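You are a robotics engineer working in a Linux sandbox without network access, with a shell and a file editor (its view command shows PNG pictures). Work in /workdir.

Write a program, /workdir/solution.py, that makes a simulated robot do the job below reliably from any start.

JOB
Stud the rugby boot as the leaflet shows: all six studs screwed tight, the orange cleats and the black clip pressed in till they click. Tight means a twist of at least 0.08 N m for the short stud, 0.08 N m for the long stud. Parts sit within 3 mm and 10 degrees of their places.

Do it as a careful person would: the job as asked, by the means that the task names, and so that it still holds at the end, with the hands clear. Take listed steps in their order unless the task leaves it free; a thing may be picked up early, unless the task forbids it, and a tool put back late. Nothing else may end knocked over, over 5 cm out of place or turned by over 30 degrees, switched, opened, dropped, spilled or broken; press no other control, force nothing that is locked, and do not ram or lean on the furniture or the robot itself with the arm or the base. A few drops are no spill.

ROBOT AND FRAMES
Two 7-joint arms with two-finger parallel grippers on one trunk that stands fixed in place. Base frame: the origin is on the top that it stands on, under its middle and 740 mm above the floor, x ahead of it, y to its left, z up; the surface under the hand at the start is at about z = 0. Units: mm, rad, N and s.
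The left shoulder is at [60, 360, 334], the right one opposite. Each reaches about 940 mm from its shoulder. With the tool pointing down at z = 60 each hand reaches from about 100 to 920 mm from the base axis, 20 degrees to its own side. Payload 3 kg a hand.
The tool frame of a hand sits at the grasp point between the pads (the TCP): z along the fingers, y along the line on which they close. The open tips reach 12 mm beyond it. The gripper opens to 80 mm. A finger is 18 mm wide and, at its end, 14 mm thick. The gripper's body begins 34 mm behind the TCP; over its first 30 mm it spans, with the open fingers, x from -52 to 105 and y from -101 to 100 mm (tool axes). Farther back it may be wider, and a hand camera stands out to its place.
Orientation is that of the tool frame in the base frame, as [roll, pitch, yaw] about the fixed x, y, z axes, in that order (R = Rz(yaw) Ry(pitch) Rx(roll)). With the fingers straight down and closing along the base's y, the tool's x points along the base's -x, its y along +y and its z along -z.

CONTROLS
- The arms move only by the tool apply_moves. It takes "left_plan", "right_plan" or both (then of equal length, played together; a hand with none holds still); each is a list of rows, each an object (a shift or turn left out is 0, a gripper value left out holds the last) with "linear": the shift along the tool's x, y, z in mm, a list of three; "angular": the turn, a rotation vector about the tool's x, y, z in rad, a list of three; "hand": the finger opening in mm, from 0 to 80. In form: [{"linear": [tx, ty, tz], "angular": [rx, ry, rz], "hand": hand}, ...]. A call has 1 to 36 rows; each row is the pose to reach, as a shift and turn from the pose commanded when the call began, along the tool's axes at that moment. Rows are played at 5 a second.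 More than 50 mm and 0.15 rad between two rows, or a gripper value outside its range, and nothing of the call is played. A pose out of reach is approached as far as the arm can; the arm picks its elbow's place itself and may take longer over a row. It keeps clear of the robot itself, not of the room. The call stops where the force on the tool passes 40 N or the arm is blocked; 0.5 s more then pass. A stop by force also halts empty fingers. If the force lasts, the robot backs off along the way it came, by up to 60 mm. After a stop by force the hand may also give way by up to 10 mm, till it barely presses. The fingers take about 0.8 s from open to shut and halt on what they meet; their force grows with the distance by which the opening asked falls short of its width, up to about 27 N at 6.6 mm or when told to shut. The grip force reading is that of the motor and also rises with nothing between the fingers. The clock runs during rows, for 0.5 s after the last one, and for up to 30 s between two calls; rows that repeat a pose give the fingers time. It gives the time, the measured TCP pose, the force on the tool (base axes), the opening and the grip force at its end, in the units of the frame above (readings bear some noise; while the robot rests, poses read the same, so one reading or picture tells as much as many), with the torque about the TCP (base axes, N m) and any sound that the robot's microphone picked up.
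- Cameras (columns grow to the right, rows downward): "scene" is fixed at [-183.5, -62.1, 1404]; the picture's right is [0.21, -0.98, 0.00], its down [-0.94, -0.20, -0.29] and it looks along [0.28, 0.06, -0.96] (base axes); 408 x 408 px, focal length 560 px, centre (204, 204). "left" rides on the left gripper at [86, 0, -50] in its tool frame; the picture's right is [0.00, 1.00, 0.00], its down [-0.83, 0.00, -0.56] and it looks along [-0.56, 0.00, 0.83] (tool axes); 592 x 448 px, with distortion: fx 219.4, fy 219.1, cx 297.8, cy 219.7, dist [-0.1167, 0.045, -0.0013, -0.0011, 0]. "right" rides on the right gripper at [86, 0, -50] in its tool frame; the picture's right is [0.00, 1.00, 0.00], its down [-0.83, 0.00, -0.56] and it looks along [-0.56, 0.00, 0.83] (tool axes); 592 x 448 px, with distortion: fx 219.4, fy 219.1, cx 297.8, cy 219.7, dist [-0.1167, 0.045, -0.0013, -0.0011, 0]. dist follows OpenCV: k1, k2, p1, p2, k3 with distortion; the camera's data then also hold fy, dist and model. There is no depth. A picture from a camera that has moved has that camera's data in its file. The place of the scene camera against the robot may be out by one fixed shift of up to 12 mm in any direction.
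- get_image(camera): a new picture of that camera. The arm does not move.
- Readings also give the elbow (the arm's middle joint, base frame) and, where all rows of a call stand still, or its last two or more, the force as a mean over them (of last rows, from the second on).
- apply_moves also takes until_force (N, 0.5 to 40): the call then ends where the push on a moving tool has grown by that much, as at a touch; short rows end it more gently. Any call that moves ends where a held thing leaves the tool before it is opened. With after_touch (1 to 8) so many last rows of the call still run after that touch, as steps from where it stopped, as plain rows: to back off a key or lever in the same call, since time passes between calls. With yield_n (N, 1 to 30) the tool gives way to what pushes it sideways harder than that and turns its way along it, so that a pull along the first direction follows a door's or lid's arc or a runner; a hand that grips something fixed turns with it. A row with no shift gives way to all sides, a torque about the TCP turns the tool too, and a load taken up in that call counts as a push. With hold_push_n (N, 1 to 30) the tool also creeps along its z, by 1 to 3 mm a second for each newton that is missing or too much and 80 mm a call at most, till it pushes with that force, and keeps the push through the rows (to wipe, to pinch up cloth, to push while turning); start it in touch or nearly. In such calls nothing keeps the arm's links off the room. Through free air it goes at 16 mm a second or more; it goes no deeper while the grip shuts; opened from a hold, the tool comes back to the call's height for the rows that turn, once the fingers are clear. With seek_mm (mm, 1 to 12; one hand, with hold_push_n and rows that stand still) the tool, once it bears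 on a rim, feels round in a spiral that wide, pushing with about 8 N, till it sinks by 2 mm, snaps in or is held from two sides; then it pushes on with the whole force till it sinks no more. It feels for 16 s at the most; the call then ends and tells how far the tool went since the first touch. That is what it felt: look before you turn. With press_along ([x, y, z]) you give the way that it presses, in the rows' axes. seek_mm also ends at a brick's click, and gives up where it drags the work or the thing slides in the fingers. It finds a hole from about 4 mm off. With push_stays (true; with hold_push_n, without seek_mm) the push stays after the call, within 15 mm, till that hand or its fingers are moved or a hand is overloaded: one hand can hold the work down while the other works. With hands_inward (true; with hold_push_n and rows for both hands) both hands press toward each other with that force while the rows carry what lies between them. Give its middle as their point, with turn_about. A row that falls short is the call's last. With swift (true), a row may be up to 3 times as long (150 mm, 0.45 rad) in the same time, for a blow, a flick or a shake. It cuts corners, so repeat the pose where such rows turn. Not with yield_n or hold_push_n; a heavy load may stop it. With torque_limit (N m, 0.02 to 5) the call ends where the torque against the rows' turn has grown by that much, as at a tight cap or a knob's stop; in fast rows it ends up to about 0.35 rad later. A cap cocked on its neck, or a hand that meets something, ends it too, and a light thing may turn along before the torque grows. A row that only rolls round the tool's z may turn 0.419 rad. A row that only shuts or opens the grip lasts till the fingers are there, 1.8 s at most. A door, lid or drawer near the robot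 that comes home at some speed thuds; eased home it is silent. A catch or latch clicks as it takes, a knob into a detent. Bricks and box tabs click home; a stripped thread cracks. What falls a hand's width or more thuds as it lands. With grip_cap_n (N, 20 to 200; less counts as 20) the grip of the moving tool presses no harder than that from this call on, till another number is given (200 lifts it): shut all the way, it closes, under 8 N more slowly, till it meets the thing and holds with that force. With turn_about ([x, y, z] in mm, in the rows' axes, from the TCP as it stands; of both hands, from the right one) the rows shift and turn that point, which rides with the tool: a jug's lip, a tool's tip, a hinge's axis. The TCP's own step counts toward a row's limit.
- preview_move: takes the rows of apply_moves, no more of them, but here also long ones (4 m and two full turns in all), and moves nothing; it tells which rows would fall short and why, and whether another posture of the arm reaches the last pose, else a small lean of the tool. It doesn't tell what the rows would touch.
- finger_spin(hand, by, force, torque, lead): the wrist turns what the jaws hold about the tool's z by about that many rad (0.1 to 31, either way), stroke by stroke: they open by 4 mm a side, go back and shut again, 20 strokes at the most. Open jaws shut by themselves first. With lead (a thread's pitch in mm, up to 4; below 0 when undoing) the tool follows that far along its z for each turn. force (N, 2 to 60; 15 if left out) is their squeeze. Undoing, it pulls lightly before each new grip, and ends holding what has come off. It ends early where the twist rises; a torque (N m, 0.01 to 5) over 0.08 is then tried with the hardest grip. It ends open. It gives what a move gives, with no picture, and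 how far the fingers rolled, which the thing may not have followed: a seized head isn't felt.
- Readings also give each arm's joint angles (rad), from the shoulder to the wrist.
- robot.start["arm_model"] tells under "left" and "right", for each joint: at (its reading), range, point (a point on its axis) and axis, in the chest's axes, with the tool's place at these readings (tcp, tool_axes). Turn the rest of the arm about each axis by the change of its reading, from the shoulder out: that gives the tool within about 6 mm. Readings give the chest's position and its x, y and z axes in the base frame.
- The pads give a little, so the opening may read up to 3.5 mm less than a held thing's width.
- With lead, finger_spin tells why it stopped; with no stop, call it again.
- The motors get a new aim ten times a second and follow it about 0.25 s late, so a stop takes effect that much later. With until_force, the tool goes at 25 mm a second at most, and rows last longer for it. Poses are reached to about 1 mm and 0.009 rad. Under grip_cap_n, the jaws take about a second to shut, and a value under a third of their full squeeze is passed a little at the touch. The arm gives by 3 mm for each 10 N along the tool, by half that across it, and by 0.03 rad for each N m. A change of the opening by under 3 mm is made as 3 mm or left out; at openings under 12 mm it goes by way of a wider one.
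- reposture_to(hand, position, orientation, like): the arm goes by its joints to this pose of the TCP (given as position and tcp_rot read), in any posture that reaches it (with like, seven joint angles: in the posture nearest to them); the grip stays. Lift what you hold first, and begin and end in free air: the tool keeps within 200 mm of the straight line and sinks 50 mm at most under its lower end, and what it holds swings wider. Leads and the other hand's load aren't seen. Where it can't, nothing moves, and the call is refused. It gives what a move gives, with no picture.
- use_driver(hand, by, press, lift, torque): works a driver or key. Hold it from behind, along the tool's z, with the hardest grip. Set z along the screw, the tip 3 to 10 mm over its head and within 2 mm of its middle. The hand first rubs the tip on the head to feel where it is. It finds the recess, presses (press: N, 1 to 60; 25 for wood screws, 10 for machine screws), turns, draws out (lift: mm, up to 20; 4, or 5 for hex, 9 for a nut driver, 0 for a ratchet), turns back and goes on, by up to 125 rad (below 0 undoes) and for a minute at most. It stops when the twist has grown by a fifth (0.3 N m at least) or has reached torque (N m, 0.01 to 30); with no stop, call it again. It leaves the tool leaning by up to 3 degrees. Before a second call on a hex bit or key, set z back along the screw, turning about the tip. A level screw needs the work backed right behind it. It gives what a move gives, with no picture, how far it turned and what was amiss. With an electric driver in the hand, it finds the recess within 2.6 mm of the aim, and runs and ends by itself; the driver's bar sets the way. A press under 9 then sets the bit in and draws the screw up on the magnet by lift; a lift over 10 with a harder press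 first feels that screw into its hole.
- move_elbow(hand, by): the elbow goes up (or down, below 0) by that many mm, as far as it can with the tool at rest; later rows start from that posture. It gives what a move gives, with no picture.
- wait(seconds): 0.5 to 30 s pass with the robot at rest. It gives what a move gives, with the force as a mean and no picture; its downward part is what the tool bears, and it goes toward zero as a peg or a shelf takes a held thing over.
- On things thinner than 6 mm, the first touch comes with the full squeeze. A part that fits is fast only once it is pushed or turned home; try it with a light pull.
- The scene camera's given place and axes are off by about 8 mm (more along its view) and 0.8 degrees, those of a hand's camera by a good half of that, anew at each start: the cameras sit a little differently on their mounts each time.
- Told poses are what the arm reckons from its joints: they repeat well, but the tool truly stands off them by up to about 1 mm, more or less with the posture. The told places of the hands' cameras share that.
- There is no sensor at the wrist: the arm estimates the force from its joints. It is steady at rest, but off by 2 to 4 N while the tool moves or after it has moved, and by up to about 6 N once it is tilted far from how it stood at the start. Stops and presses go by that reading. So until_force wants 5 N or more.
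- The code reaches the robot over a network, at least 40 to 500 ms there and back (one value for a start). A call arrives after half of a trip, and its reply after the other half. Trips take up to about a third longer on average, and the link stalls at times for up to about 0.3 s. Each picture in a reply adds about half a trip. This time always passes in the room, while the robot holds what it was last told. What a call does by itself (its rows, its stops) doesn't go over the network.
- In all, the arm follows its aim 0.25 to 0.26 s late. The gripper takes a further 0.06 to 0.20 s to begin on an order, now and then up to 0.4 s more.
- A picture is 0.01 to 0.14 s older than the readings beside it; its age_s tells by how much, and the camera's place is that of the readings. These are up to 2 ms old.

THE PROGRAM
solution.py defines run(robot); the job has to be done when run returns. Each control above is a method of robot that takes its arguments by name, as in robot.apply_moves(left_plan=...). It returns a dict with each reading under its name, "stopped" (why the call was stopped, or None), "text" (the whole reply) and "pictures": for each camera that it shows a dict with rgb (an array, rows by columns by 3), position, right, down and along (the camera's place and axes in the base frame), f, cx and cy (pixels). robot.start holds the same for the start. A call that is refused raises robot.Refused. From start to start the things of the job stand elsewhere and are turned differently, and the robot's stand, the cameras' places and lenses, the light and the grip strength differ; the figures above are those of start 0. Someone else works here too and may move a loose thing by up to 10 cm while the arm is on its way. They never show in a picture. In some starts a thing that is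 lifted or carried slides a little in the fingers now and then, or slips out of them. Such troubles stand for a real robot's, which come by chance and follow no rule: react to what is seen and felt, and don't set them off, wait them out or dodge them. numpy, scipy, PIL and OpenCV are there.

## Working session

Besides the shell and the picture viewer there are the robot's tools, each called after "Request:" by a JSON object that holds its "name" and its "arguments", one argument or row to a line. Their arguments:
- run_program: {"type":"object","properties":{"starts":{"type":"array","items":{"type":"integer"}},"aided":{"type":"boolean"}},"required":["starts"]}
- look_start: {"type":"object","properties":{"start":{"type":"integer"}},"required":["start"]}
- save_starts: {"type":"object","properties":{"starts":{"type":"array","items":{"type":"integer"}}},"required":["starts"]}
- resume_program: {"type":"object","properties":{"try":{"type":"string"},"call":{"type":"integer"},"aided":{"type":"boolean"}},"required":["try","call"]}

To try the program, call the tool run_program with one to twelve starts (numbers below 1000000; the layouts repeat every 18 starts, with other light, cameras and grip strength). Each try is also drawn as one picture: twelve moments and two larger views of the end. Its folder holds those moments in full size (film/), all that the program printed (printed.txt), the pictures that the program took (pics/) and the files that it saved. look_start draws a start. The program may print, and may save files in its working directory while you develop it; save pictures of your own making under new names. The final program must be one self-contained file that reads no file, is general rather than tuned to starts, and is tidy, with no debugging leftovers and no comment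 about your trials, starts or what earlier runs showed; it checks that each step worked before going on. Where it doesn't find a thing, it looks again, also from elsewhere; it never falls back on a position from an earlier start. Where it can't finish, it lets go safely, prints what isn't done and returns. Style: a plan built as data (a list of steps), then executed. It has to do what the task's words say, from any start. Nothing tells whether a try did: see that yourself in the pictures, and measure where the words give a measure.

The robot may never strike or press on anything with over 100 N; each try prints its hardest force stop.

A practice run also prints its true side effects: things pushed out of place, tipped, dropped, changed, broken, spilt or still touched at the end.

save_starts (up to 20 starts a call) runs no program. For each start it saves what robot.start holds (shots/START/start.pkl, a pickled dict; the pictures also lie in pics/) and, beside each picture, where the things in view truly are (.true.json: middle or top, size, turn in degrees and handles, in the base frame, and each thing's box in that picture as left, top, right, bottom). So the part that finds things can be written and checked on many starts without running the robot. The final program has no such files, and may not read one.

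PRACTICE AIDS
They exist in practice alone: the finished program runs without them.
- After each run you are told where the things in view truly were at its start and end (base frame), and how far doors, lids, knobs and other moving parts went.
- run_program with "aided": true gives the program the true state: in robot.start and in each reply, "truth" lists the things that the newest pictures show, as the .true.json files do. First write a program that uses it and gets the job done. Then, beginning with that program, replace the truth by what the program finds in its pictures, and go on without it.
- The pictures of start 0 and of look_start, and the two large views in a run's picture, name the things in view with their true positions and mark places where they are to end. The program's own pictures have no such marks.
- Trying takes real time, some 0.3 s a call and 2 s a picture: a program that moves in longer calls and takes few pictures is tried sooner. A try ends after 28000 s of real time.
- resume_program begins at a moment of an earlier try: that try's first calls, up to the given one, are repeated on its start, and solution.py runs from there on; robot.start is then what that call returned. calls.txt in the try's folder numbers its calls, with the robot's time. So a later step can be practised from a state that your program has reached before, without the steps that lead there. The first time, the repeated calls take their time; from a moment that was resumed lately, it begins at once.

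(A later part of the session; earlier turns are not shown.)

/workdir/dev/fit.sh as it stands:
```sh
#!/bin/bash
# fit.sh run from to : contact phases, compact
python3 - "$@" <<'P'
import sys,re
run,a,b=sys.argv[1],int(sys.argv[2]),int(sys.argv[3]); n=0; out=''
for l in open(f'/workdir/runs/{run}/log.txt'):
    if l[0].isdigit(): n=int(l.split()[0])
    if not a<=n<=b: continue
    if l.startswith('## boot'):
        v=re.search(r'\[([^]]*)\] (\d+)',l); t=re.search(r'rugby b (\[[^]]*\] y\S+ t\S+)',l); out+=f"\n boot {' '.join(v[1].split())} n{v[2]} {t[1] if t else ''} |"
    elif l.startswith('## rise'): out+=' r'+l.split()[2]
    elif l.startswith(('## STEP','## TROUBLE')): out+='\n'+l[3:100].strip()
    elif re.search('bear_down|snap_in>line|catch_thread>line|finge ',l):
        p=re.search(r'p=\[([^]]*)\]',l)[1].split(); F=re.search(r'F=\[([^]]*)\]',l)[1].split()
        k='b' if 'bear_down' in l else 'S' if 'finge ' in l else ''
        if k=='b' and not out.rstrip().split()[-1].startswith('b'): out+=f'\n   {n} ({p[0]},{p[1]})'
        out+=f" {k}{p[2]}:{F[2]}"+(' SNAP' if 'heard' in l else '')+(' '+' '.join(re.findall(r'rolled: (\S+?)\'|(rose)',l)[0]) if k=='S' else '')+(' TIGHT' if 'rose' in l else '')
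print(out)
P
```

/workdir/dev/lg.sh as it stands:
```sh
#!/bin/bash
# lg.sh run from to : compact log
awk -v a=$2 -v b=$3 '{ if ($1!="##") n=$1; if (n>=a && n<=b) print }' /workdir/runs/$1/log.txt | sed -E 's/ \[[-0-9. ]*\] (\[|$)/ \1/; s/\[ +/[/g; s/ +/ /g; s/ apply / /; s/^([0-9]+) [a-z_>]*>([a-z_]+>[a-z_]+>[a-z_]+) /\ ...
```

```bash
cd /workdir/dev; ./lg.sh 032_start42 268 290 190; for n in 36 37 39 42 43 45 48 49 50 51 53 56; do ./fit.sh 032_start$n 0 5000 | grep -E " r[-0-9N]" | sed -E 's/ S[0-9.]+:[-0-9.]+ / S/g' | cut -c1-170 | sed "s/^ */$n /"; done
```

```text
269 measure_boot>travel>reach R p=[336.8 195.9 189.5] gap=14.8 F=[-1.1 -0.9 0.7] t=608.4 
270 measure_boot>look>line R p=[336.5 196.1 189.5] gap=14.8 F=[-0.5 -0.4 0.5] t=609.4 
## boot [354.02 53.71 123.04 0.01 -0.02 -3.31] 3 long st [337.0, 196.0, 184.0] y-92.0 t1 [170.0, 197.0] | long st [378.0, 149.0, 128.0] y-89.0 t0 [114.0, 141.0] | rugby b [354.0, 53.0, 79.0]
272 insert>settle>line R p=[335.6 151.3 141.6] gap=14.8 F=[-1.9 1.9 0.8] t=611.5 
273 insert>settle>line R p=[335.6 151.4 141.6] gap=14.8 F=[-2. 1.7 0.7] t=612.5 
274 insert>settle>line R p=[335.6 150.3 141.5] gap=14.8 F=[-2.2 2.3 0. ] t=613.6 
275 insert>settle>line R p=[335.6 151. 141.3] gap=14.8 F=[-1.5 0.8 -0.4] t=614.7 
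276 catch_thread>bear_down>line R p=[335.6 151.5 138. ] gap=14.8 F=[-2.6 -0.6 3.5] t=616.7 
277 insert>catch_thread>line R p=[336.4 151.5 138.1] gap=14.8 F=[-2.4 1.8 3.3] t=619.4 
278 catch_thread>look>line R p=[336.4 151.5 138.1] gap=14.8 F=[-2.4 1.6 3.1] t=620.5 
280 insert>catch_thread>line R p=[335.4 149.8 142.8] gap=14.8 F=[-1.1 -2.2 -8.2] t=622.6 
281 catch_thread>look>line R p=[335.6 149.8 142.8] gap=14.8 F=[-1.1 -2.4 -7.8] t=623.6 
## rise 3.0
283 insert>catch_thread>line R p=[335.8 151.3 149.9] gap=14.8 F=[-1.2 0.4 -7. ] t=625.5 
284 catch_thread>look>line R p=[335.8 151.3 149.6] gap=14.8 F=[-1.4 1.7 -6.3] t=626.5 
## rise 8.5
286 insert>catch_thread>line R p=[336. 150.6 147.3] gap=14.8 F=[-1.8 2.1 7.6] t=628.7 
287 insert>catch_thread>line R p=[336.4 151.6 147. ] gap=14.8 F=[-2. 3.1 15.1] t=630.0 
288 finge carry_out>carry_out>screw_in>tighten R p=[335.3 151.4 143.5] gap=0.0 F=[-1.4 0.7 1.2] t=656.0 ['fingers rolled: 1.571', 'strokes: 2', 'stopped: the grip shut on nothing']
289 screw_in>leave>line R p=[335.4 151.4 143.5] gap=0.0 F=[-1.3 0.6 1.3] t=657.0 
290 leave>grip>line R p=[335.3 151.4 143.4] gap=27.0 F=[-1.5 0.7 1.1] t=658.4 
36 147 (278.9,46.7) b137.7:4.8 137.5:5.8 143.1:-6.2 r5.0 141.1:-1.6 138.3:3.4 S16.755  S18.675  S0.733  TIGHT
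36 236 (236.7,48.2) b137.6:7.4 137.4:6.5 142.6:-3.9 r4.0 141.2:-2.2 138.6:4.3 S17.279  S18.85  S0.209  TIGHT
37 137 (327.9,-3.6) b137.1:4. 137.:3.9 142.3:-5.9 r5.5 140.5:-2.8 137.7:0.9 S17.279  S18.85  S0.035  TIGHT
37 228 (286.,-1.1) b138.1:7.4 137.9:7.2 143.:-4.8 r4.0 141.1:-1.9 139.:4.2 S17.279  S15.533  S3.648  TIGHT
37 334 (334.1,-127.9) b144.:4.1 143.8:5.4 148.8:-6.7 r5.0 147.3:-2.6 146.8:4.2 S17.977  S17.837  TIGHT
37 473 (277.,-129.) b144.6:3.4 144.5:4.4 149.5:-5.6 r5.0 148.7:-1.2 147.3:1.9 S17.977  S15.708  S5.445  TIGHT
37 580 (324.7,-174.8) b144.1:3.8 144.:5. 148.6:-4.3 r5.0 146.9:-0.5 144.8:2.3 S17.802  S15.708  S2.356  TIGHT
37 690 (272.2,-173.2) b144.4:6.5 144.3:6.3 149.7:-4.7 r4.5 148.1:-1. 146.:2.9 S17.977  S15.708  S2.356  TIGHT
39 134 (376.9,147.2) b137.1:3.3 136.7:2.1 142.6:-5.8 r5.0 140.3:-3.7 137.8:0.3 S17.279  S18.85  S0.209  TIGHT
39 221 (336.3,148.9) b137.7:3.5 137.5:5. 143.1:-6.5 r5.5 141.3:-4.2 139.:1. S17.279  S18.85  S0.209  TIGHT
39 357 (381.7,22.7) b143.2:3. 143.:4.5 147.6:-7.6 r4.5 145.6:-4.7 144.5:2.4 S20.001  S16.232  TIGHT
39 442 (327.1,20.5) b144.8:5.5 144.6:5.9 150.2:-4.9 r6.0 149.1:-0.2 147.4:3.3 S17.104  S18.675  S1.536  TIGHT
39 553 (375.7,-23.5) b143.9:3.5 143.7:3.1 149.1:-7.2 r4.0 147.6:-3.1 144.6:-0.4 S16.93  S18.85  S0.384  TIGHT
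39 641 (324.7,-22.6) b143.6:4. b143.5:8.8 143.4:12.1 148.2:-1.7 r4.5 146.5:-0.1 145.3:3.2 S17.279  S18.85  S0.209  TIGHT
42 177 (377.2,147.2) b137.1:3.3 136.9:3.5 141.9:-6.9 r5.5 140.6:-2.8 137.8:0.3 S17.279  S15.708  S3.211  TIGHT
42 276 (335.6,151.5) b138.:3.5 138.1:3.3 142.8:-8.2 r3.0 149.9:-7. r8.5 147.3:7.6 147.:15.1 S1.571 
43 152 (377.3,246.7) b137.8:3.5 137.7:2.1 143.1:-6.6 r6.0 141.5:-2.9 138.8:-0.1 S17.104  S18.85  S0.209  TIGHT
43 272 (337.2,250.1) b138.:4.3 137.8:4. 142.9:-5.3 r4.0 140.1:-3.7 139.4:2.8 S17.104  S15.708  S3.648  TIGHT
43 517 (391.6,116.4) b142.1:8. 141.6:5.6 146.4:-6.2 r4.5 146.5:1.3 146.2:8.8 S17.279  S15.708  S4.102  TIGHT
43 583 (329.6,117.6) b145.5:4. 145.4:2.4 149.4:-9.5 r2.5 155.8:-10.8 r8.5 153.8:8.4 153.4:14.3 S3.194 
43 709 (380.,72.4) b145.4:3.9 144.9:4.4 149.:-6.1 r6.5 148.2:-1.8 146.1:0.6 S16.93  S15.708  S3.648  TIGHT
43 776 (326.8,74.6) b144.7:5.7 144.4:5.6 149.4:-6.9 r5.0 147.4:-3.2 146.1:3.4 S17.104  S18.675  S0.384  TIGHT
45 148 (327.3,97.2) b137.3:2.6 137.1:3.2 141.8:-5.9 r5.0 140.1:-2.6 138.1:1.2 S17.453  S15.708  S2.618  TIGHT
45 213 (286.2,99.5) b137.3:3.8 137.3:4.4 143.1:-4.1 r4.0 141.:-0.9 138.7:3. S19.897  S16.214  TIGHT
45 361 (330.1,-29.5) b144.2:3.4 144.1:4.8 148.3:-7.8 r4.0 146.6:-4.9 145.8:4.3 S17.104  S19.024  S0.035  TIGHT
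45 450 (279.5,-30.3) b144.1:4.3 144.:3.7 148.6:-5.5 r3.5 147.4:-0.4 146.1:3.3 S16.93  S18.85  S0.384  TIGHT
45 532 (328.4,-75.2) b144.7:3.8 144.4:3.3 149.3:-6.2 r5.0 148.5:-2.3 146.:-0.5 S17.802  S18.012  TIGHT
45 622 (275.4,-72.8) b144.:3.7 143.8:3. 148.5:-7.8 r6.0 147.6:-3.7 145.5:3. S17.453  S18.553  TIGHT
48 136 (377.7,147.7) b137.9:1.1 137.6:3.3 142.1:-7.8 r5.5 140.9:-3.3 138.4:0.2 S17.279  S18.85  S0.035  TIGHT
48 203 (337.1,148.3) b137.9:4.2 137.5:5.1 142.9:-5.6 r5.0 141.:-2.3 138.5:3.6 S16.93  S18.85  S0.559  TIGHT
48 310 (384.8,21.8) b143.4:3.6 143.3:1.9 148.5:-9. r4.5 147.1:-4.7 145.7:1.7 S16.93  S15.882  S2.827  TIGHT
48 374 (328.3,19.9) b144.4:0.6 b144.3:4.9 144.2:4.6 149.4:-8.8 r4.5 148.5:-2.2 146.6:2.7 S16.755  S18.85  S0.733  TIGHT
48 459 (377.8,-25.3) b143.5:2.6 143.3:4.2 147.6:-6. r4.0 147.2:-3.5 144.4:0.3 S17.802  S18.029  TIGHT
48 583 (325.3,-21.1) b144.4:4. 144.1:2.4 148.3:-8. r4.0 146.5:-3.1 145.1:3.9 S16.755  S18.85  S0.733  TIGHT
49 137 (377.5,147.1) b137.4:3.2 137.2:2.4 142.5:-6. r5.5 141.2:-3.4 138.2:-0.2 S17.279  S15.708  S3.211  TIGHT
49 257 (337.8,150.9) b137.4:6. 137.2:3.3 141.5:-7.3 r3.5 141.1:-3.8 138.6:1.4 S17.279  S15.708  S3.211  TIGHT
49 348 (382.6,21.) b146.6:11.7 146.5:10.4 150.7:-5.4 r5.5 149.:-3.6 148.3:2. S20.001  S15.76  TIGHT
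49 432 (327.9,21.7) b145.1:6.4 144.8:4.8 150.3:-7.1 r5.0 149.5:-1.5 146.6:3.7 S16.93  S18.675  S0.559  TIGHT
49 521 (378.1,-23.2) b144.7:4.5 144.4:4.7 149.6:-4.6 r5.0 147.6:-1.8 145.5:2.6 S17.104  S16.406  S2.374  TIGHT
49 623 (322.2,-22.8) b144.5:8.2 144.3:3.8 149.5:-6.5 r3.5 147.9:-2.6 145.5:1.3 S17.279  S18.85  S0.209  TIGHT
50 133 (376.7,46.7) b136.4:1.5 b136.4:6.6 136.2:4.9 141.6:-5.4 r4.5 139.5:-2.5 137.5:1.5 S17.628  S15.708  S2.356  TIGHT
50 218 (336.2,48.3) b136.9:5.6 136.5:3.9 141.4:-5.1 r3.5 139.7:-3.1 137.8:5. S20.001  S15.882  S0.384  TIGHT
50 285 (383.7,-76.9) b143.3:2.8 143.2:3. 148.3:-6.7 r4.5 146.:-3.8 145.5:2.5 S17.279  S18.535  TIGHT
50 373 (325.6,-77.8) b145.:3.6 144.8:5.2 149.2:-5.3 r5.0 149.1:-1.1 147.4:3.6 S17.977  S15.708  S2.356  TIGHT
50 459 (379.,-123.) b142.8:0.5 b142.6:5. 142.5:3.4 147.4:-5.6 r4.5 145.9:-3.2 143.9:0.1 S17.802  S18.012  TIGHT
50 517 (324.8,-123.2) b143.7:2.7 143.8:4.4 148.9:-7.4 r5.5 148.:-3.2 145.6:0.3 S17.977  S18.012  TIGHT
51 229 (278.2,96.7) b137.9:6.2 137.8:5.8 142.8:-3.3 r5.0 141.1:-2.2 138.8:1.4 S19.897  S15.533  S0.733  TIGHT
51 456 (237.4,99.5) b138.3:2.2 137.6:6. 142.8:-4.7 r5.0 140.9:-4.1 138.9:1.8 S16.581  S18.85  S0.733  TIGHT
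51 585 (280.8,-29.8) b144.3:4.8 144.:4. 149.3:-6.4 r5.0 147.5:-2.3 146.5:6.3 S17.279  S15.708  S3.211  TIGHT
51 676 (229.,-31.4) b144.9:4.3 144.8:2.8 149.6:-8.2 r4.5 148.1:-3.3 146.5:3.3 S17.279  S18.85  S0.209  TIGHT
51 822 (278.6,-77.4) b144.9:4.9 144.6:4.5 148.3:-8.5 r5.0 148.6:-3.5 145.6:-1.5 S17.279  S18.71  TIGHT
51 980 (224.5,-74.3) b143.7:3.8 143.6:3.2 148.8:-6.4 r5.0 147.4:-2.2 144.8:1.2 S17.453  S18.71  TIGHT
53 166 (377.8,96.1) b138.1:4.8 137.9:3.8 143.2:-5.3 r5.5 141.:-2.4 138.7:1. S20.001  S16.232  TIGHT
53 251 (336.8,98.1) b136.9:2.3 136.8:3.4 142.:-3.2 r4.0 140.5:-2. 137.9:0.6 S16.93  S18.675  S0.733  TIGHT
53 347 (382.,-28.4) b142.9:0. b142.8:3.3 142.8:2.1 147.5:-7.7 r5.0 145.6:-2.6 144.8:3.1 S17.802  S18.029  TIGHT
53 477 (327.4,-29.) b143.7:-0.6 b143.:0.1 b142.9:5.2 143.:6.9 148.1:-5. r6.0 147.:-1.2 145.1:2.9 S17.977  S15.533  S4.555  TIGHT
53 588 (375.7,-75.) b143.3:3.1 b143.2:5.2 142.7:3.4 147.6:-6. r4.5 146.9:-2.1 144.7:3.4 S17.802  S18.012  TIGHT
53 673 (322.8,-72.8) b144.1:3.4 143.9:3.9 148.3:-5.3 r4.0 147.1:-1.8 144.9:3.8 S17.977  S15.708  S2.374  TIGHT
56 133 (377.7,46.6) b137.8:6.4 137.6:3. 143.1:-4.1 r5.5 140.9:0.3 138.1:2.5 S20.001  S16.389  TIGHT
56 253 (335.7,50.8) b138.5:7.6 138.4:6.7 143.1:-9.6 r6.0 141.6:-2.8 138.9:1.1 S16.93  S18.85  S0.559  TIGHT
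56 360 (381.2,-78.7) b144.6:1. 144.4:2. 149.8:-7.8 r5.5 147.3:-3.9 146.7:4.6 S16.93  S18.85  S0.384  TIGHT
56 447 (330.5,-80.) b144.4:4.1 144.2:2.7 149.4:-4.2 r4.0 148.2:-2.9 146.8:2.1 S20.001  S16.755  S0.559  TIGHT
56 558 (375.6,-124.3) b143.8:3.1 143.4:1.2 149.:-5.6 r5.0 147.3:-2.9 145.:-0.6 S17.802  S18.029  TIGHT
56 643 (322.3,-120.6) b144.:4. 143.9:2.5 149.1:-5.6 r5.5 147.3:-1.8 145.5:1.4 S17.977  S17.855  TIGHT
```

```bash
cd /workdir/dev; awk '{ if ($1!="##") n=$1; if (n>=284 && n<=303) print }' ../runs/032_start36/log.txt | sed -E 's/ +/ /g; s/carry_out>//g' | cut -c1-260
```

```text
284 apply free_up>relocate>set_down>line left p=[ 321. -367.9 31.6] gap=19.3 F=[-0.6 -1.1 0.7] t=765.1 [ 0.78 1.17 0.63 1.27 -0.86 0.74 -2.64] 
285 apply free_up>relocate>set_down>line left p=[ 321.1 -367.4 18.3] gap=19.0 F=[ 0.1 -0.6 2.4] t=767.2 [ 0.79 1.19 0.62 1.25 -0.86 0.73 -2.64] 
286 apply relocate>set_down>grip>line left p=[ 321.2 -367.5 18.5] gap=32.2 F=[-0.1 -0.5 2.5] t=768.4 [ 0.79 1.19 0.62 1.25 -0.86 0.73 -2.64] 
287 apply free_up>relocate>set_down>line left p=[ 321.4 -367.5 58.4] gap=32.2 F=[ 0.2 -1.2 -0.4] t=769.9 [ 0.77 1.11 0.65 1.3 -0.84 0.77 -2.64] 
288 apply go>use>retire>line left p=[ 321.6 -367.5 247.4] gap=32.2 F=[-0.4 -1.2 1.4] t=778.9 [ 0.69 0.85 0.79 1.31 -0.69 1.03 -2.73] ['left hand out of reach, approached as far as the arm can: row 5 (row 5: the arm would meet the other']
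## TROUBLE reposture_to was refused: it found no way there; nothing moved
289 apply go>use>retire>line left p=[ 321.6 -367.5 247.4] gap=32.2 F=[-0.6 -1.2 1.2] t=780.7 [ 0.69 0.85 0.79 1.31 -0.69 1.03 -2.73] ['left hand out of reach, approached as far as the arm can: row 1 (row 1: the arm would meet the other']
290 repos inspect>go>use>retire left p=[560.1 -10. 294.2] gap=32.2 F=[-7.9 1.9 0.8] t=783.1 [ 0.27 0.26 0.47 1.87 -0.44 1.03 -1.85] ['stopped (left hand): the force on the tool passed its limit at 40 N (the readings are from after the']
291 apply inspect>go>grip>line right p=[ 430.7 -474.6 339.9] gap=80.1 F=[-0.5 -1.3 -1.5] t=785.2 [-0.28 -0.5 -0.02 2.55 -0.01 1.09 -0.74] 
293 apply fetch>inspect>go>reach right p=[ 395.9 -373.7 92.2] gap=80.1 F=[ 0.2 -2.1 0.5] t=788.0 [-0.24 0.04 0.19 2.76 -0.03 0.6 -0.01] 
294 apply fetch>inspect>look>line right p=[ 395.9 -373.8 92.4] gap=80.1 F=[-0.2 -2.3 0.6] t=789.1 [-0.24 0.04 0.19 2.76 -0.03 0.6 -0.02] 
## match 1 short stud lying [ 324.2 -374.9] y-19 f0 s1.33 l0.19 true lying d[-0.8 0.1] dy2
297 apply go>use>retire>reach left p=[561.3 3.9 295.9] gap=32.2 F=[ 0. -1.7 0.4] t=793.5 [ 0.25 0.23 0.46 1.91 -0.42 1.02 -1.83] ['stopped in row 2 (left hand): the force on the tool passed its limit at 40 N (the readings are from ']
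## TROUBLE the left hand stopped 491 mm short on its way (stopped in row 2 (left hand): the force on the tool passed its limit at 40 N (the readings are from after the stop); the commanded pose is now the measured one)
299 apply go>use>retire>reach left p=[562.3 11.9 296.7] gap=32.2 F=[-2.4 -2.2 0. ] t=795.4 [ 0.24 0.22 0.45 1.92 -0.41 1.01 -1.8 ] ['stopped in row 2 (left hand): the force on the tool passed its limit at 40 N (the readings are from ']
## TROUBLE the left hand stopped 483 mm short on its way (stopped in row 2 (left hand): the force on the tool passed its limit at 40 N (the readings are from after the stop); the commanded pose is now the measured one)
301 apply go>use>retire>reach left p=[568. 53.1 299.8] gap=32.2 F=[-0.3 -0.5 -0.9] t=797.5 [ 0.2 0.15 0.42 1.99 -0.37 0.99 -1.72] ['stopped in row 3 (left hand): the force on the tool passed its limit at 40 N (the readings are from ']
## TROUBLE the left hand stopped 445 mm short on its way (stopped in row 3 (left hand): the force on the tool passed its limit at 40 N (the readings are from after the stop); the commanded pose is now the measured one)
303 apply go>use>retire>reach left p=[571.4 114.9 304.1] gap=32.2 F=[ 0.6 -2.5 1.4] t=799.8 [ 0.14 0.07 0.36 2.08 -0.29 0.97 -1.63] ['stopped in row 4 (left hand): the force on the tool passed its limit at 40 N (the readings are from ']
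## TROUBLE the left hand stopped 388 mm short on its way (stopped in row 4 (left hand): the force on the tool passed its limit at 40 N (the readings are from after the stop); the commanded pose is now the measured one)
```

View /workdir/runs/032_start36/film.png

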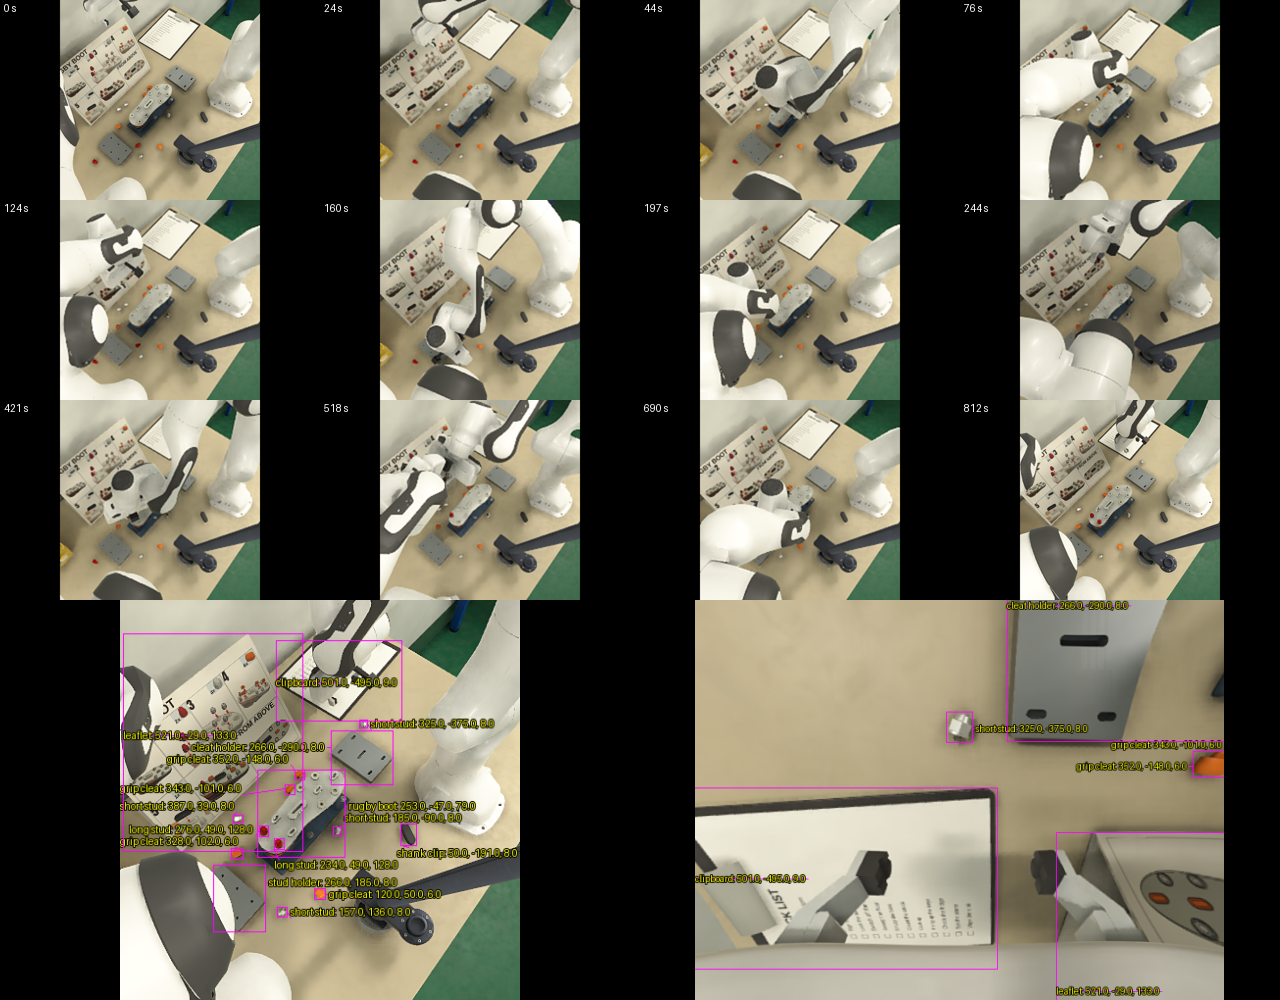

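```bash
cd /workdir/dev; cat > tr.sh <<'E'
#!/bin/bash
# tr.sh run [before] [after] : log lines round each trouble
grep -B${2:-3} -A${3:-0} "## TROUBLE" /workdir/runs/$1/log.txt | sed -E 's/ +/ /g; s/carry_out>//g; s/\[ /[/g; s/ apply / /; s/ \(the readings.*//; s/; the commanded.*//; s/ t=[0-9.]+//' | cut -c1-${4:-230}
E
chmod +x tr.sh; ./tr.sh 032_start51 4 0 | head -42; echo; ./tr.sh 032_start43 4 | head -30
```

```text
74 free_up>relocate>pick>line left p=[157.9 25.4 36.2] gap=71.1 F=[2.3 0.8 0.5] [1.1 0.27 0.01 2.75 -1.24 0.11 2.07] ['head pan, tilt: [-0.084, 1.07]']
75 relocate>pick>settle>line left p=[158.1 25.3 19. ] gap=71.1 F=[1.4 2.1 1. ] [1.51 0.36 -0.38 2.73 -1.17 -0.03 2.06] ['head pan, tilt: [-0.084, 1.07]']
76 free_up>relocate>pick>line left p=[157.6 25.2 16.3] gap=71.1 F=[2. 1.3 0.5] [1.59 0.38 -0.44 2.73 -1.12 -0.06 2.03] ['head pan, tilt: [-0.084, 1.07]']
77 relocate>pick>grip>line left p=[157.8 25.6 16.5] gap=0.0 F=[2. 0.6 0. ] [1.59 0.38 -0.45 2.73 -1.13 -0.06 2.03] ['head pan, tilt: [-0.084, 1.07]']
## TROUBLE the left fingers stand 0.0 mm apart on a part 27 mm wide
--
264 relocate>pick>settle>line left p=[182.3 24. 19.8] gap=64.4 F=[2.1 0. -0.4] [-0.94 -0.53 2.35 2.85 -0.21 -0.18 1.54] ['head pan, tilt: [-0.084, 1.07]', 'hardest press of base, trunk or arm so far: 72 N']
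265 relocate>pick>settle>line left p=[182.2 22.2 19.8] gap=64.4 F=[2.3 0.4 0.3] [-0.94 -0.53 2.35 2.84 -0.2 -0.17 1.54] ['head pan, tilt: [-0.084, 1.07]', 'hardest press of base, trunk or arm so far: 72 N']
266 free_up>relocate>pick>line left p=[183.1 22.1 17.5] gap=64.4 F=[2.4 0.3 0.5] [-0.95 -0.53 2.36 2.84 -0.2 -0.18 1.54] ['head pan, tilt: [-0.084, 1.07]', 'hardest press of base, trunk or arm so far: 72 N']
267 relocate>pick>grip>line left p=[180.8 21.3 23.1] gap=0.0 F=[0.2 0.6 0.7] [-0.92 -0.51 2.33 2.85 -0.2 -0.16 1.54] ['head pan, tilt: [-0.084, 1.07]', 'hardest press of base, trunk or arm so far: 72 N', 'stopped in row 1 (left ha
## TROUBLE the left fingers stand 0.0 mm apart on a part 20 mm wide
--
## STEP screw in short stud 4
840 go>use>retire>reach left p=[428.5 475.2 339.8] gap=25.0 F=[0.5 -0.6 -0.3] [-0.37 -0.5 0.06 2.55 0.04 1.09 -0.78] ['head pan, tilt: [-0.084, 1.07]', 'hardest press of base, trunk or arm so far: 72 N']
841 inspect>go>grip>line right p=[538.2 -420.5 331.2] gap=79.7 F=[0.3 -1.7 1.5] [-1.5 0.41 1.74 2.12 -0.9 1.62 -0.6 ] ['head pan, tilt: [-0.084, 1.07]', 'hardest press of base, trunk or arm so far: 72 N']
843 fetch>inspect>go>reach right p=[542.6 -395. 324.1] gap=79.7 F=[0.8 -1.4 -1.9] [-1.48 0.4 1.75 2.13 -0.88 1.56 -0.48] ['head pan, tilt: [-0.084, 1.07]', 'hardest press of base, trunk or arm so far: 72 N', 'stopped in row 3 (rig
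## TROUBLE the right hand stopped 623 mm short on its way (stopped in row 3 (right hand): the force on the tool passed its limit at 40 N
--
1194 inspect>go>grip>line left p=[472.6 437.5 316.4] gap=79.7 F=[0.5 -0.3 0. ] [-1.61 0.4 1.72 2.11 -0.59 1.76 -0.52] ['head pan, tilt: [-0.084, 1.07]', 'hardest press of base, trunk or arm so far: 126 N']
1196 inspect>go>retire>reach left p=[429.8 474.4 342.3] gap=79.7 F=[0. -0.4 1.3] [-2.28 0.95 2.19 2.49 -0.75 1.4 -0.11] ['head pan, tilt: [-0.084, 1.07]', 'hardest press of base, trunk or arm so far: 126 N']
1197 repos fetch>inspect>go>retire left p=[470.2 385.2 290. ] gap=79.7 F=[-0.1 -0.9 -0.5] [-1.54 0.34 1.67 2.16 -0.44 1.64 -0.48] ['the left wrist leant on something, up to 141 N', 'head pan, tilt: [-0.084, 1.07]', 'hardest press 
1199 fetch>inspect>go>reach left p=[486.5 339.1 281.3] gap=79.7 F=[1.9 -1.4 -0.7] [-1.41 0.25 1.6 2.16 -0.37 1.54 -0.34] ['the left wrist leant on something, up to 64 N', 'head pan, tilt: [-0.084, 1.07]', 'hardest press of base, t
## TROUBLE the left hand stopped 712 mm short on its way (stopped in row 4 (left hand): the arm was blocked (hand on something outside)
--
1307 fetch>pick>grip>line right p=[324. -339.3 15.6] gap=12.4 F=[2.1 -0.1 1.3] [0.6 0.3 -0.23 2.84 1.63 0.15 0.11] ['head pan, tilt: [-0.084, 1.07]', 'hardest press of base, trunk or arm so far: 141 N']
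1308 insert>fetch>pick>line right p=[324.5 -340. 55.5] gap=12.4 F=[0.6 0. 0. ] [0.65 0.06 -0.36 3.01 1.02 0.12 0.64] ['head pan, tilt: [-0.084, 1.07]', 'hardest press of base, trunk or arm so far: 141 N']
1309 fetch>hand_over>grip>line left p=[430.3 474.2 340. ] gap=23.3 F=[1.3 -0.3 -0.7] [-0.29 -0.5 -0.01 2.55 -0.01 1.09 -0.74] ['head pan, tilt: [-0.084, 1.07]', 'hardest press of base, trunk or arm so far: 141 N']
1310 hand_over>travel>retire>line right p=[324.9 -339.3 310.3] gap=12.4 F=[-0.2 2.1 2.3] [2.3 1.24 -2.41 2.83 0.74 1.54 0.73] ['head pan, tilt: [-0.084, 1.07]', 'hardest press of base, trunk or arm so far: 141 N']
## TROUBLE reposture_to was refused: it found no way there; nothing moved
1311 let_go>go>retire>line right p=[324.8 -339.4 310.1] gap=12.4 F=[-0.2 2.1 2.3] [2.3 1.24 -2.41 2.83 0.74 1.54 0.73] ['head pan, tilt: [-0.084, 1.07]', 'hardest press of base, trunk or arm so far: 141 N']
## TROUBLE reposture_to was refused: it found no way there; nothing moved
1312 let_go>go>retire>line right p=[324.8 -339.4 310.1] gap=12.4 F=[-0.2 2.1 2.3] [2.3 1.24 -2.41 2.83 0.74 1.54 0.73] ['head pan, tilt: [-0.084, 1.07]', 'hardest press of base, trunk or arm so far: 141 N']
## TROUBLE reposture_to was refused: it found no way there; nothing moved
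1313 let_go>go>retire>line right p=[324.8 -339.4 310.1] gap=12.4 F=[-0.2 2.1 2.2] [2.3 1.24 -2.41 2.83 0.74 1.54 0.73] ['head pan, tilt: [-0.084, 1.07]', 'hardest press of base, trunk or arm so far: 141 N']
## TROUBLE reposture_to was refused: it found no way there; nothing moved
1314 let_go>go>retire>line right p=[324.8 -339.4 310.1] gap=12.4 F=[-0.2 2.1 2.3] [2.3 1.24 -2.41 2.83 0.74 1.54 0.73] ['head pan, tilt: [-0.084, 1.07]', 'hardest press of base, trunk or arm so far: 141 N']
## TROUBLE reposture_to was refused: it found no way there; nothing moved
1315 let_go>go>retire>line right p=[324.8 -339.4 310.1] gap=12.4 F=[-0.2 2.1 2.3] [2.3 1.24 -2.41 2.83 0.74 1.54 0.73] ['head pan, tilt: [-0.084, 1.07]', 'hardest press of base, trunk or arm so far: 141 N']
## TROUBLE reposture_to was refused: it found no way there; nothing moved
## END press in cleat 4 False
## STEP take the hands clear
1316 let_go>go>retire>line right p=[324.8 -339.4 310.1] gap=12.4 F=[-0.3 2.1 2.3] [2.3 1.24 -2.41 2.83 0.74 1.54 0.73] ['head pan, tilt: [-0.084, 1.07]', 'hardest press of base, trunk or arm so far: 141 N']

183 free_up>relocate>pick>line right p=[263.4 230.9 15.9] gap=36.3 F=[-0.5 1.8 1. ] [1.13 0.73 0.12 1.89 -0.29 0.52 1.46] 
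184 relocate>pick>grip>line right p=[263.4 231.1 15.7] gap=22.0 F=[-0.4 1.4 0.2] [1.13 0.74 0.12 1.89 -0.29 0.52 1.46] 
185 free_up>relocate>pick>line right p=[263.6 230.6 55. ] gap=22.0 F=[0.2 -0.2 -0.8] [1.11 0.65 0.13 1.92 -0.27 0.57 1.44] 
187 free_up>relocate>go>reach right p=[197.8 -1.6 56.4] gap=14.4 F=[-0.3 0.5 0.8] [1. 0.22 0.11 2.76 -0.5 0.14 1.17] 
## TROUBLE the right fingers stand 14.4 mm apart on a part 24 mm wide
--
371 free_up>relocate>pick>line right p=[231.4 344.5 17.4] gap=30.4 F=[0.8 1.6 0.8] [0.81 1.15 0.62 1.33 -0.2 0.85 -1.65] 
372 relocate>pick>grip>line right p=[231.5 344.6 17.4] gap=16.5 F=[0.8 1.7 0.8] [0.81 1.15 0.62 1.33 -0.2 0.85 -1.65] 
373 free_up>relocate>pick>line right p=[231.4 344.4 57.7] gap=16.5 F=[-0.5 1.5 -1.2] [0.78 1.07 0.64 1.37 -0.18 0.89 -1.63] 
375 free_up>relocate>go>reach right p=[201.9 6.3 110.5] gap=16.5 F=[0.9 2.1 -0.1] [0.08 0.33 1.03 2.48 -0.19 0.9 -2.68] ['stopped in row 19 (right hand): the force on the tool passed its limit at 40 N
## TROUBLE the right hand stopped 52 mm short on its way (stopped in row 19 (right hand): the force on the tool passed its limit at 40 N
--
608 leave>look_at_place>reseat>line right p=[445.7 100.8 180.4] gap=27.0 F=[-0.9 -0.7 -0.8] [0.82 0.35 0.06 2.02 -0.03 0.77 -0.84] 
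610 look_at_place>measure_boot>travel>reach right p=[315.6 162.6 196.3] gap=27.0 F=[-0.4 0.8 -0.8] [0.97 0.27 0.15 2.09 -0.07 0.78 -0.57] 
611 look_at_place>measure_boot>look>line right p=[316.3 162.7 196.2] gap=27.0 F=[0.9 -0.7 -0.6] [0.97 0.27 0.15 2.09 -0.06 0.78 -0.58] 
## boot [365.03 152.97 122.76 0.5 0.39 9.75] 6 long st [376.0, 251.0, 128.0] y-79.0 t0 [114.0, 141.0] | long st [334.0, 247.0, 128.0] y-80.0 t0 [114.0, 141.0] | short s [338.0, 121.0, 136.0] y-8.0 t0 [125.0, 147.0] | short s [399.
## TROUBLE the short stud is not tight after 3 rad
--
870 insert>fetch>pick>line left p=[388.2 -203.8 16.3] gap=18.4 F=[2.2 0.5 1.3] [0.75 0.84 0.3 1.7 -0.25 0.7 0.98] 
871 insert>fetch>pick>line left p=[394.2 -204.6 15.3] gap=18.4 F=[1.6 1.4 0.9] [0.75 0.85 0.3 1.68 -0.25 0.71 0.97] 
872 fetch>pick>grip>line left p=[393.5 -204.7 15.2] gap=12.7 F=[0.4 2. -0.2] [0.75 0.85 0.3 1.69 -0.25 0.7 0.98] 
873 insert>fetch>pick>line left p=[393.7 -204.6 55.1] gap=0.0 F=[2.3 1. -1.6] [0.74 0.77 0.32 1.72 -0.23 0.76 0.97] ['stopped in row 4 (left hand): the held thing left the tool
## TROUBLE the left fingers stand 0.0 mm apart on a part 14 mm wide
--
## match 1 cleat lying [314.4 225.7] y-33 f12 s2.46 l0.29 true lying d[0.4 -0.3] dy-2
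968 fetch>inspect>go>reach right p=[226. 168.4 151.8] gap=80.0 F=[0.4 0.8 -0.4] [0.79 0.32 0.47 2.2 -0.24 0.67 -0.53] 
969 fetch>inspect>look>line right p=[226.2 168.2 151.9] gap=80.0 F=[0.5 0.7 -0.5] [0.79 0.32 0.47 2.2 -0.24 0.67 -0.53] 
## match 2 cleat lying [314.4 225.7] y-33 f12 s2.26 l0.63 true lying d[0.4 -0.3] dy-2
## TROUBLE no hand has room to grip the cleat at [314. 226.]
--
```

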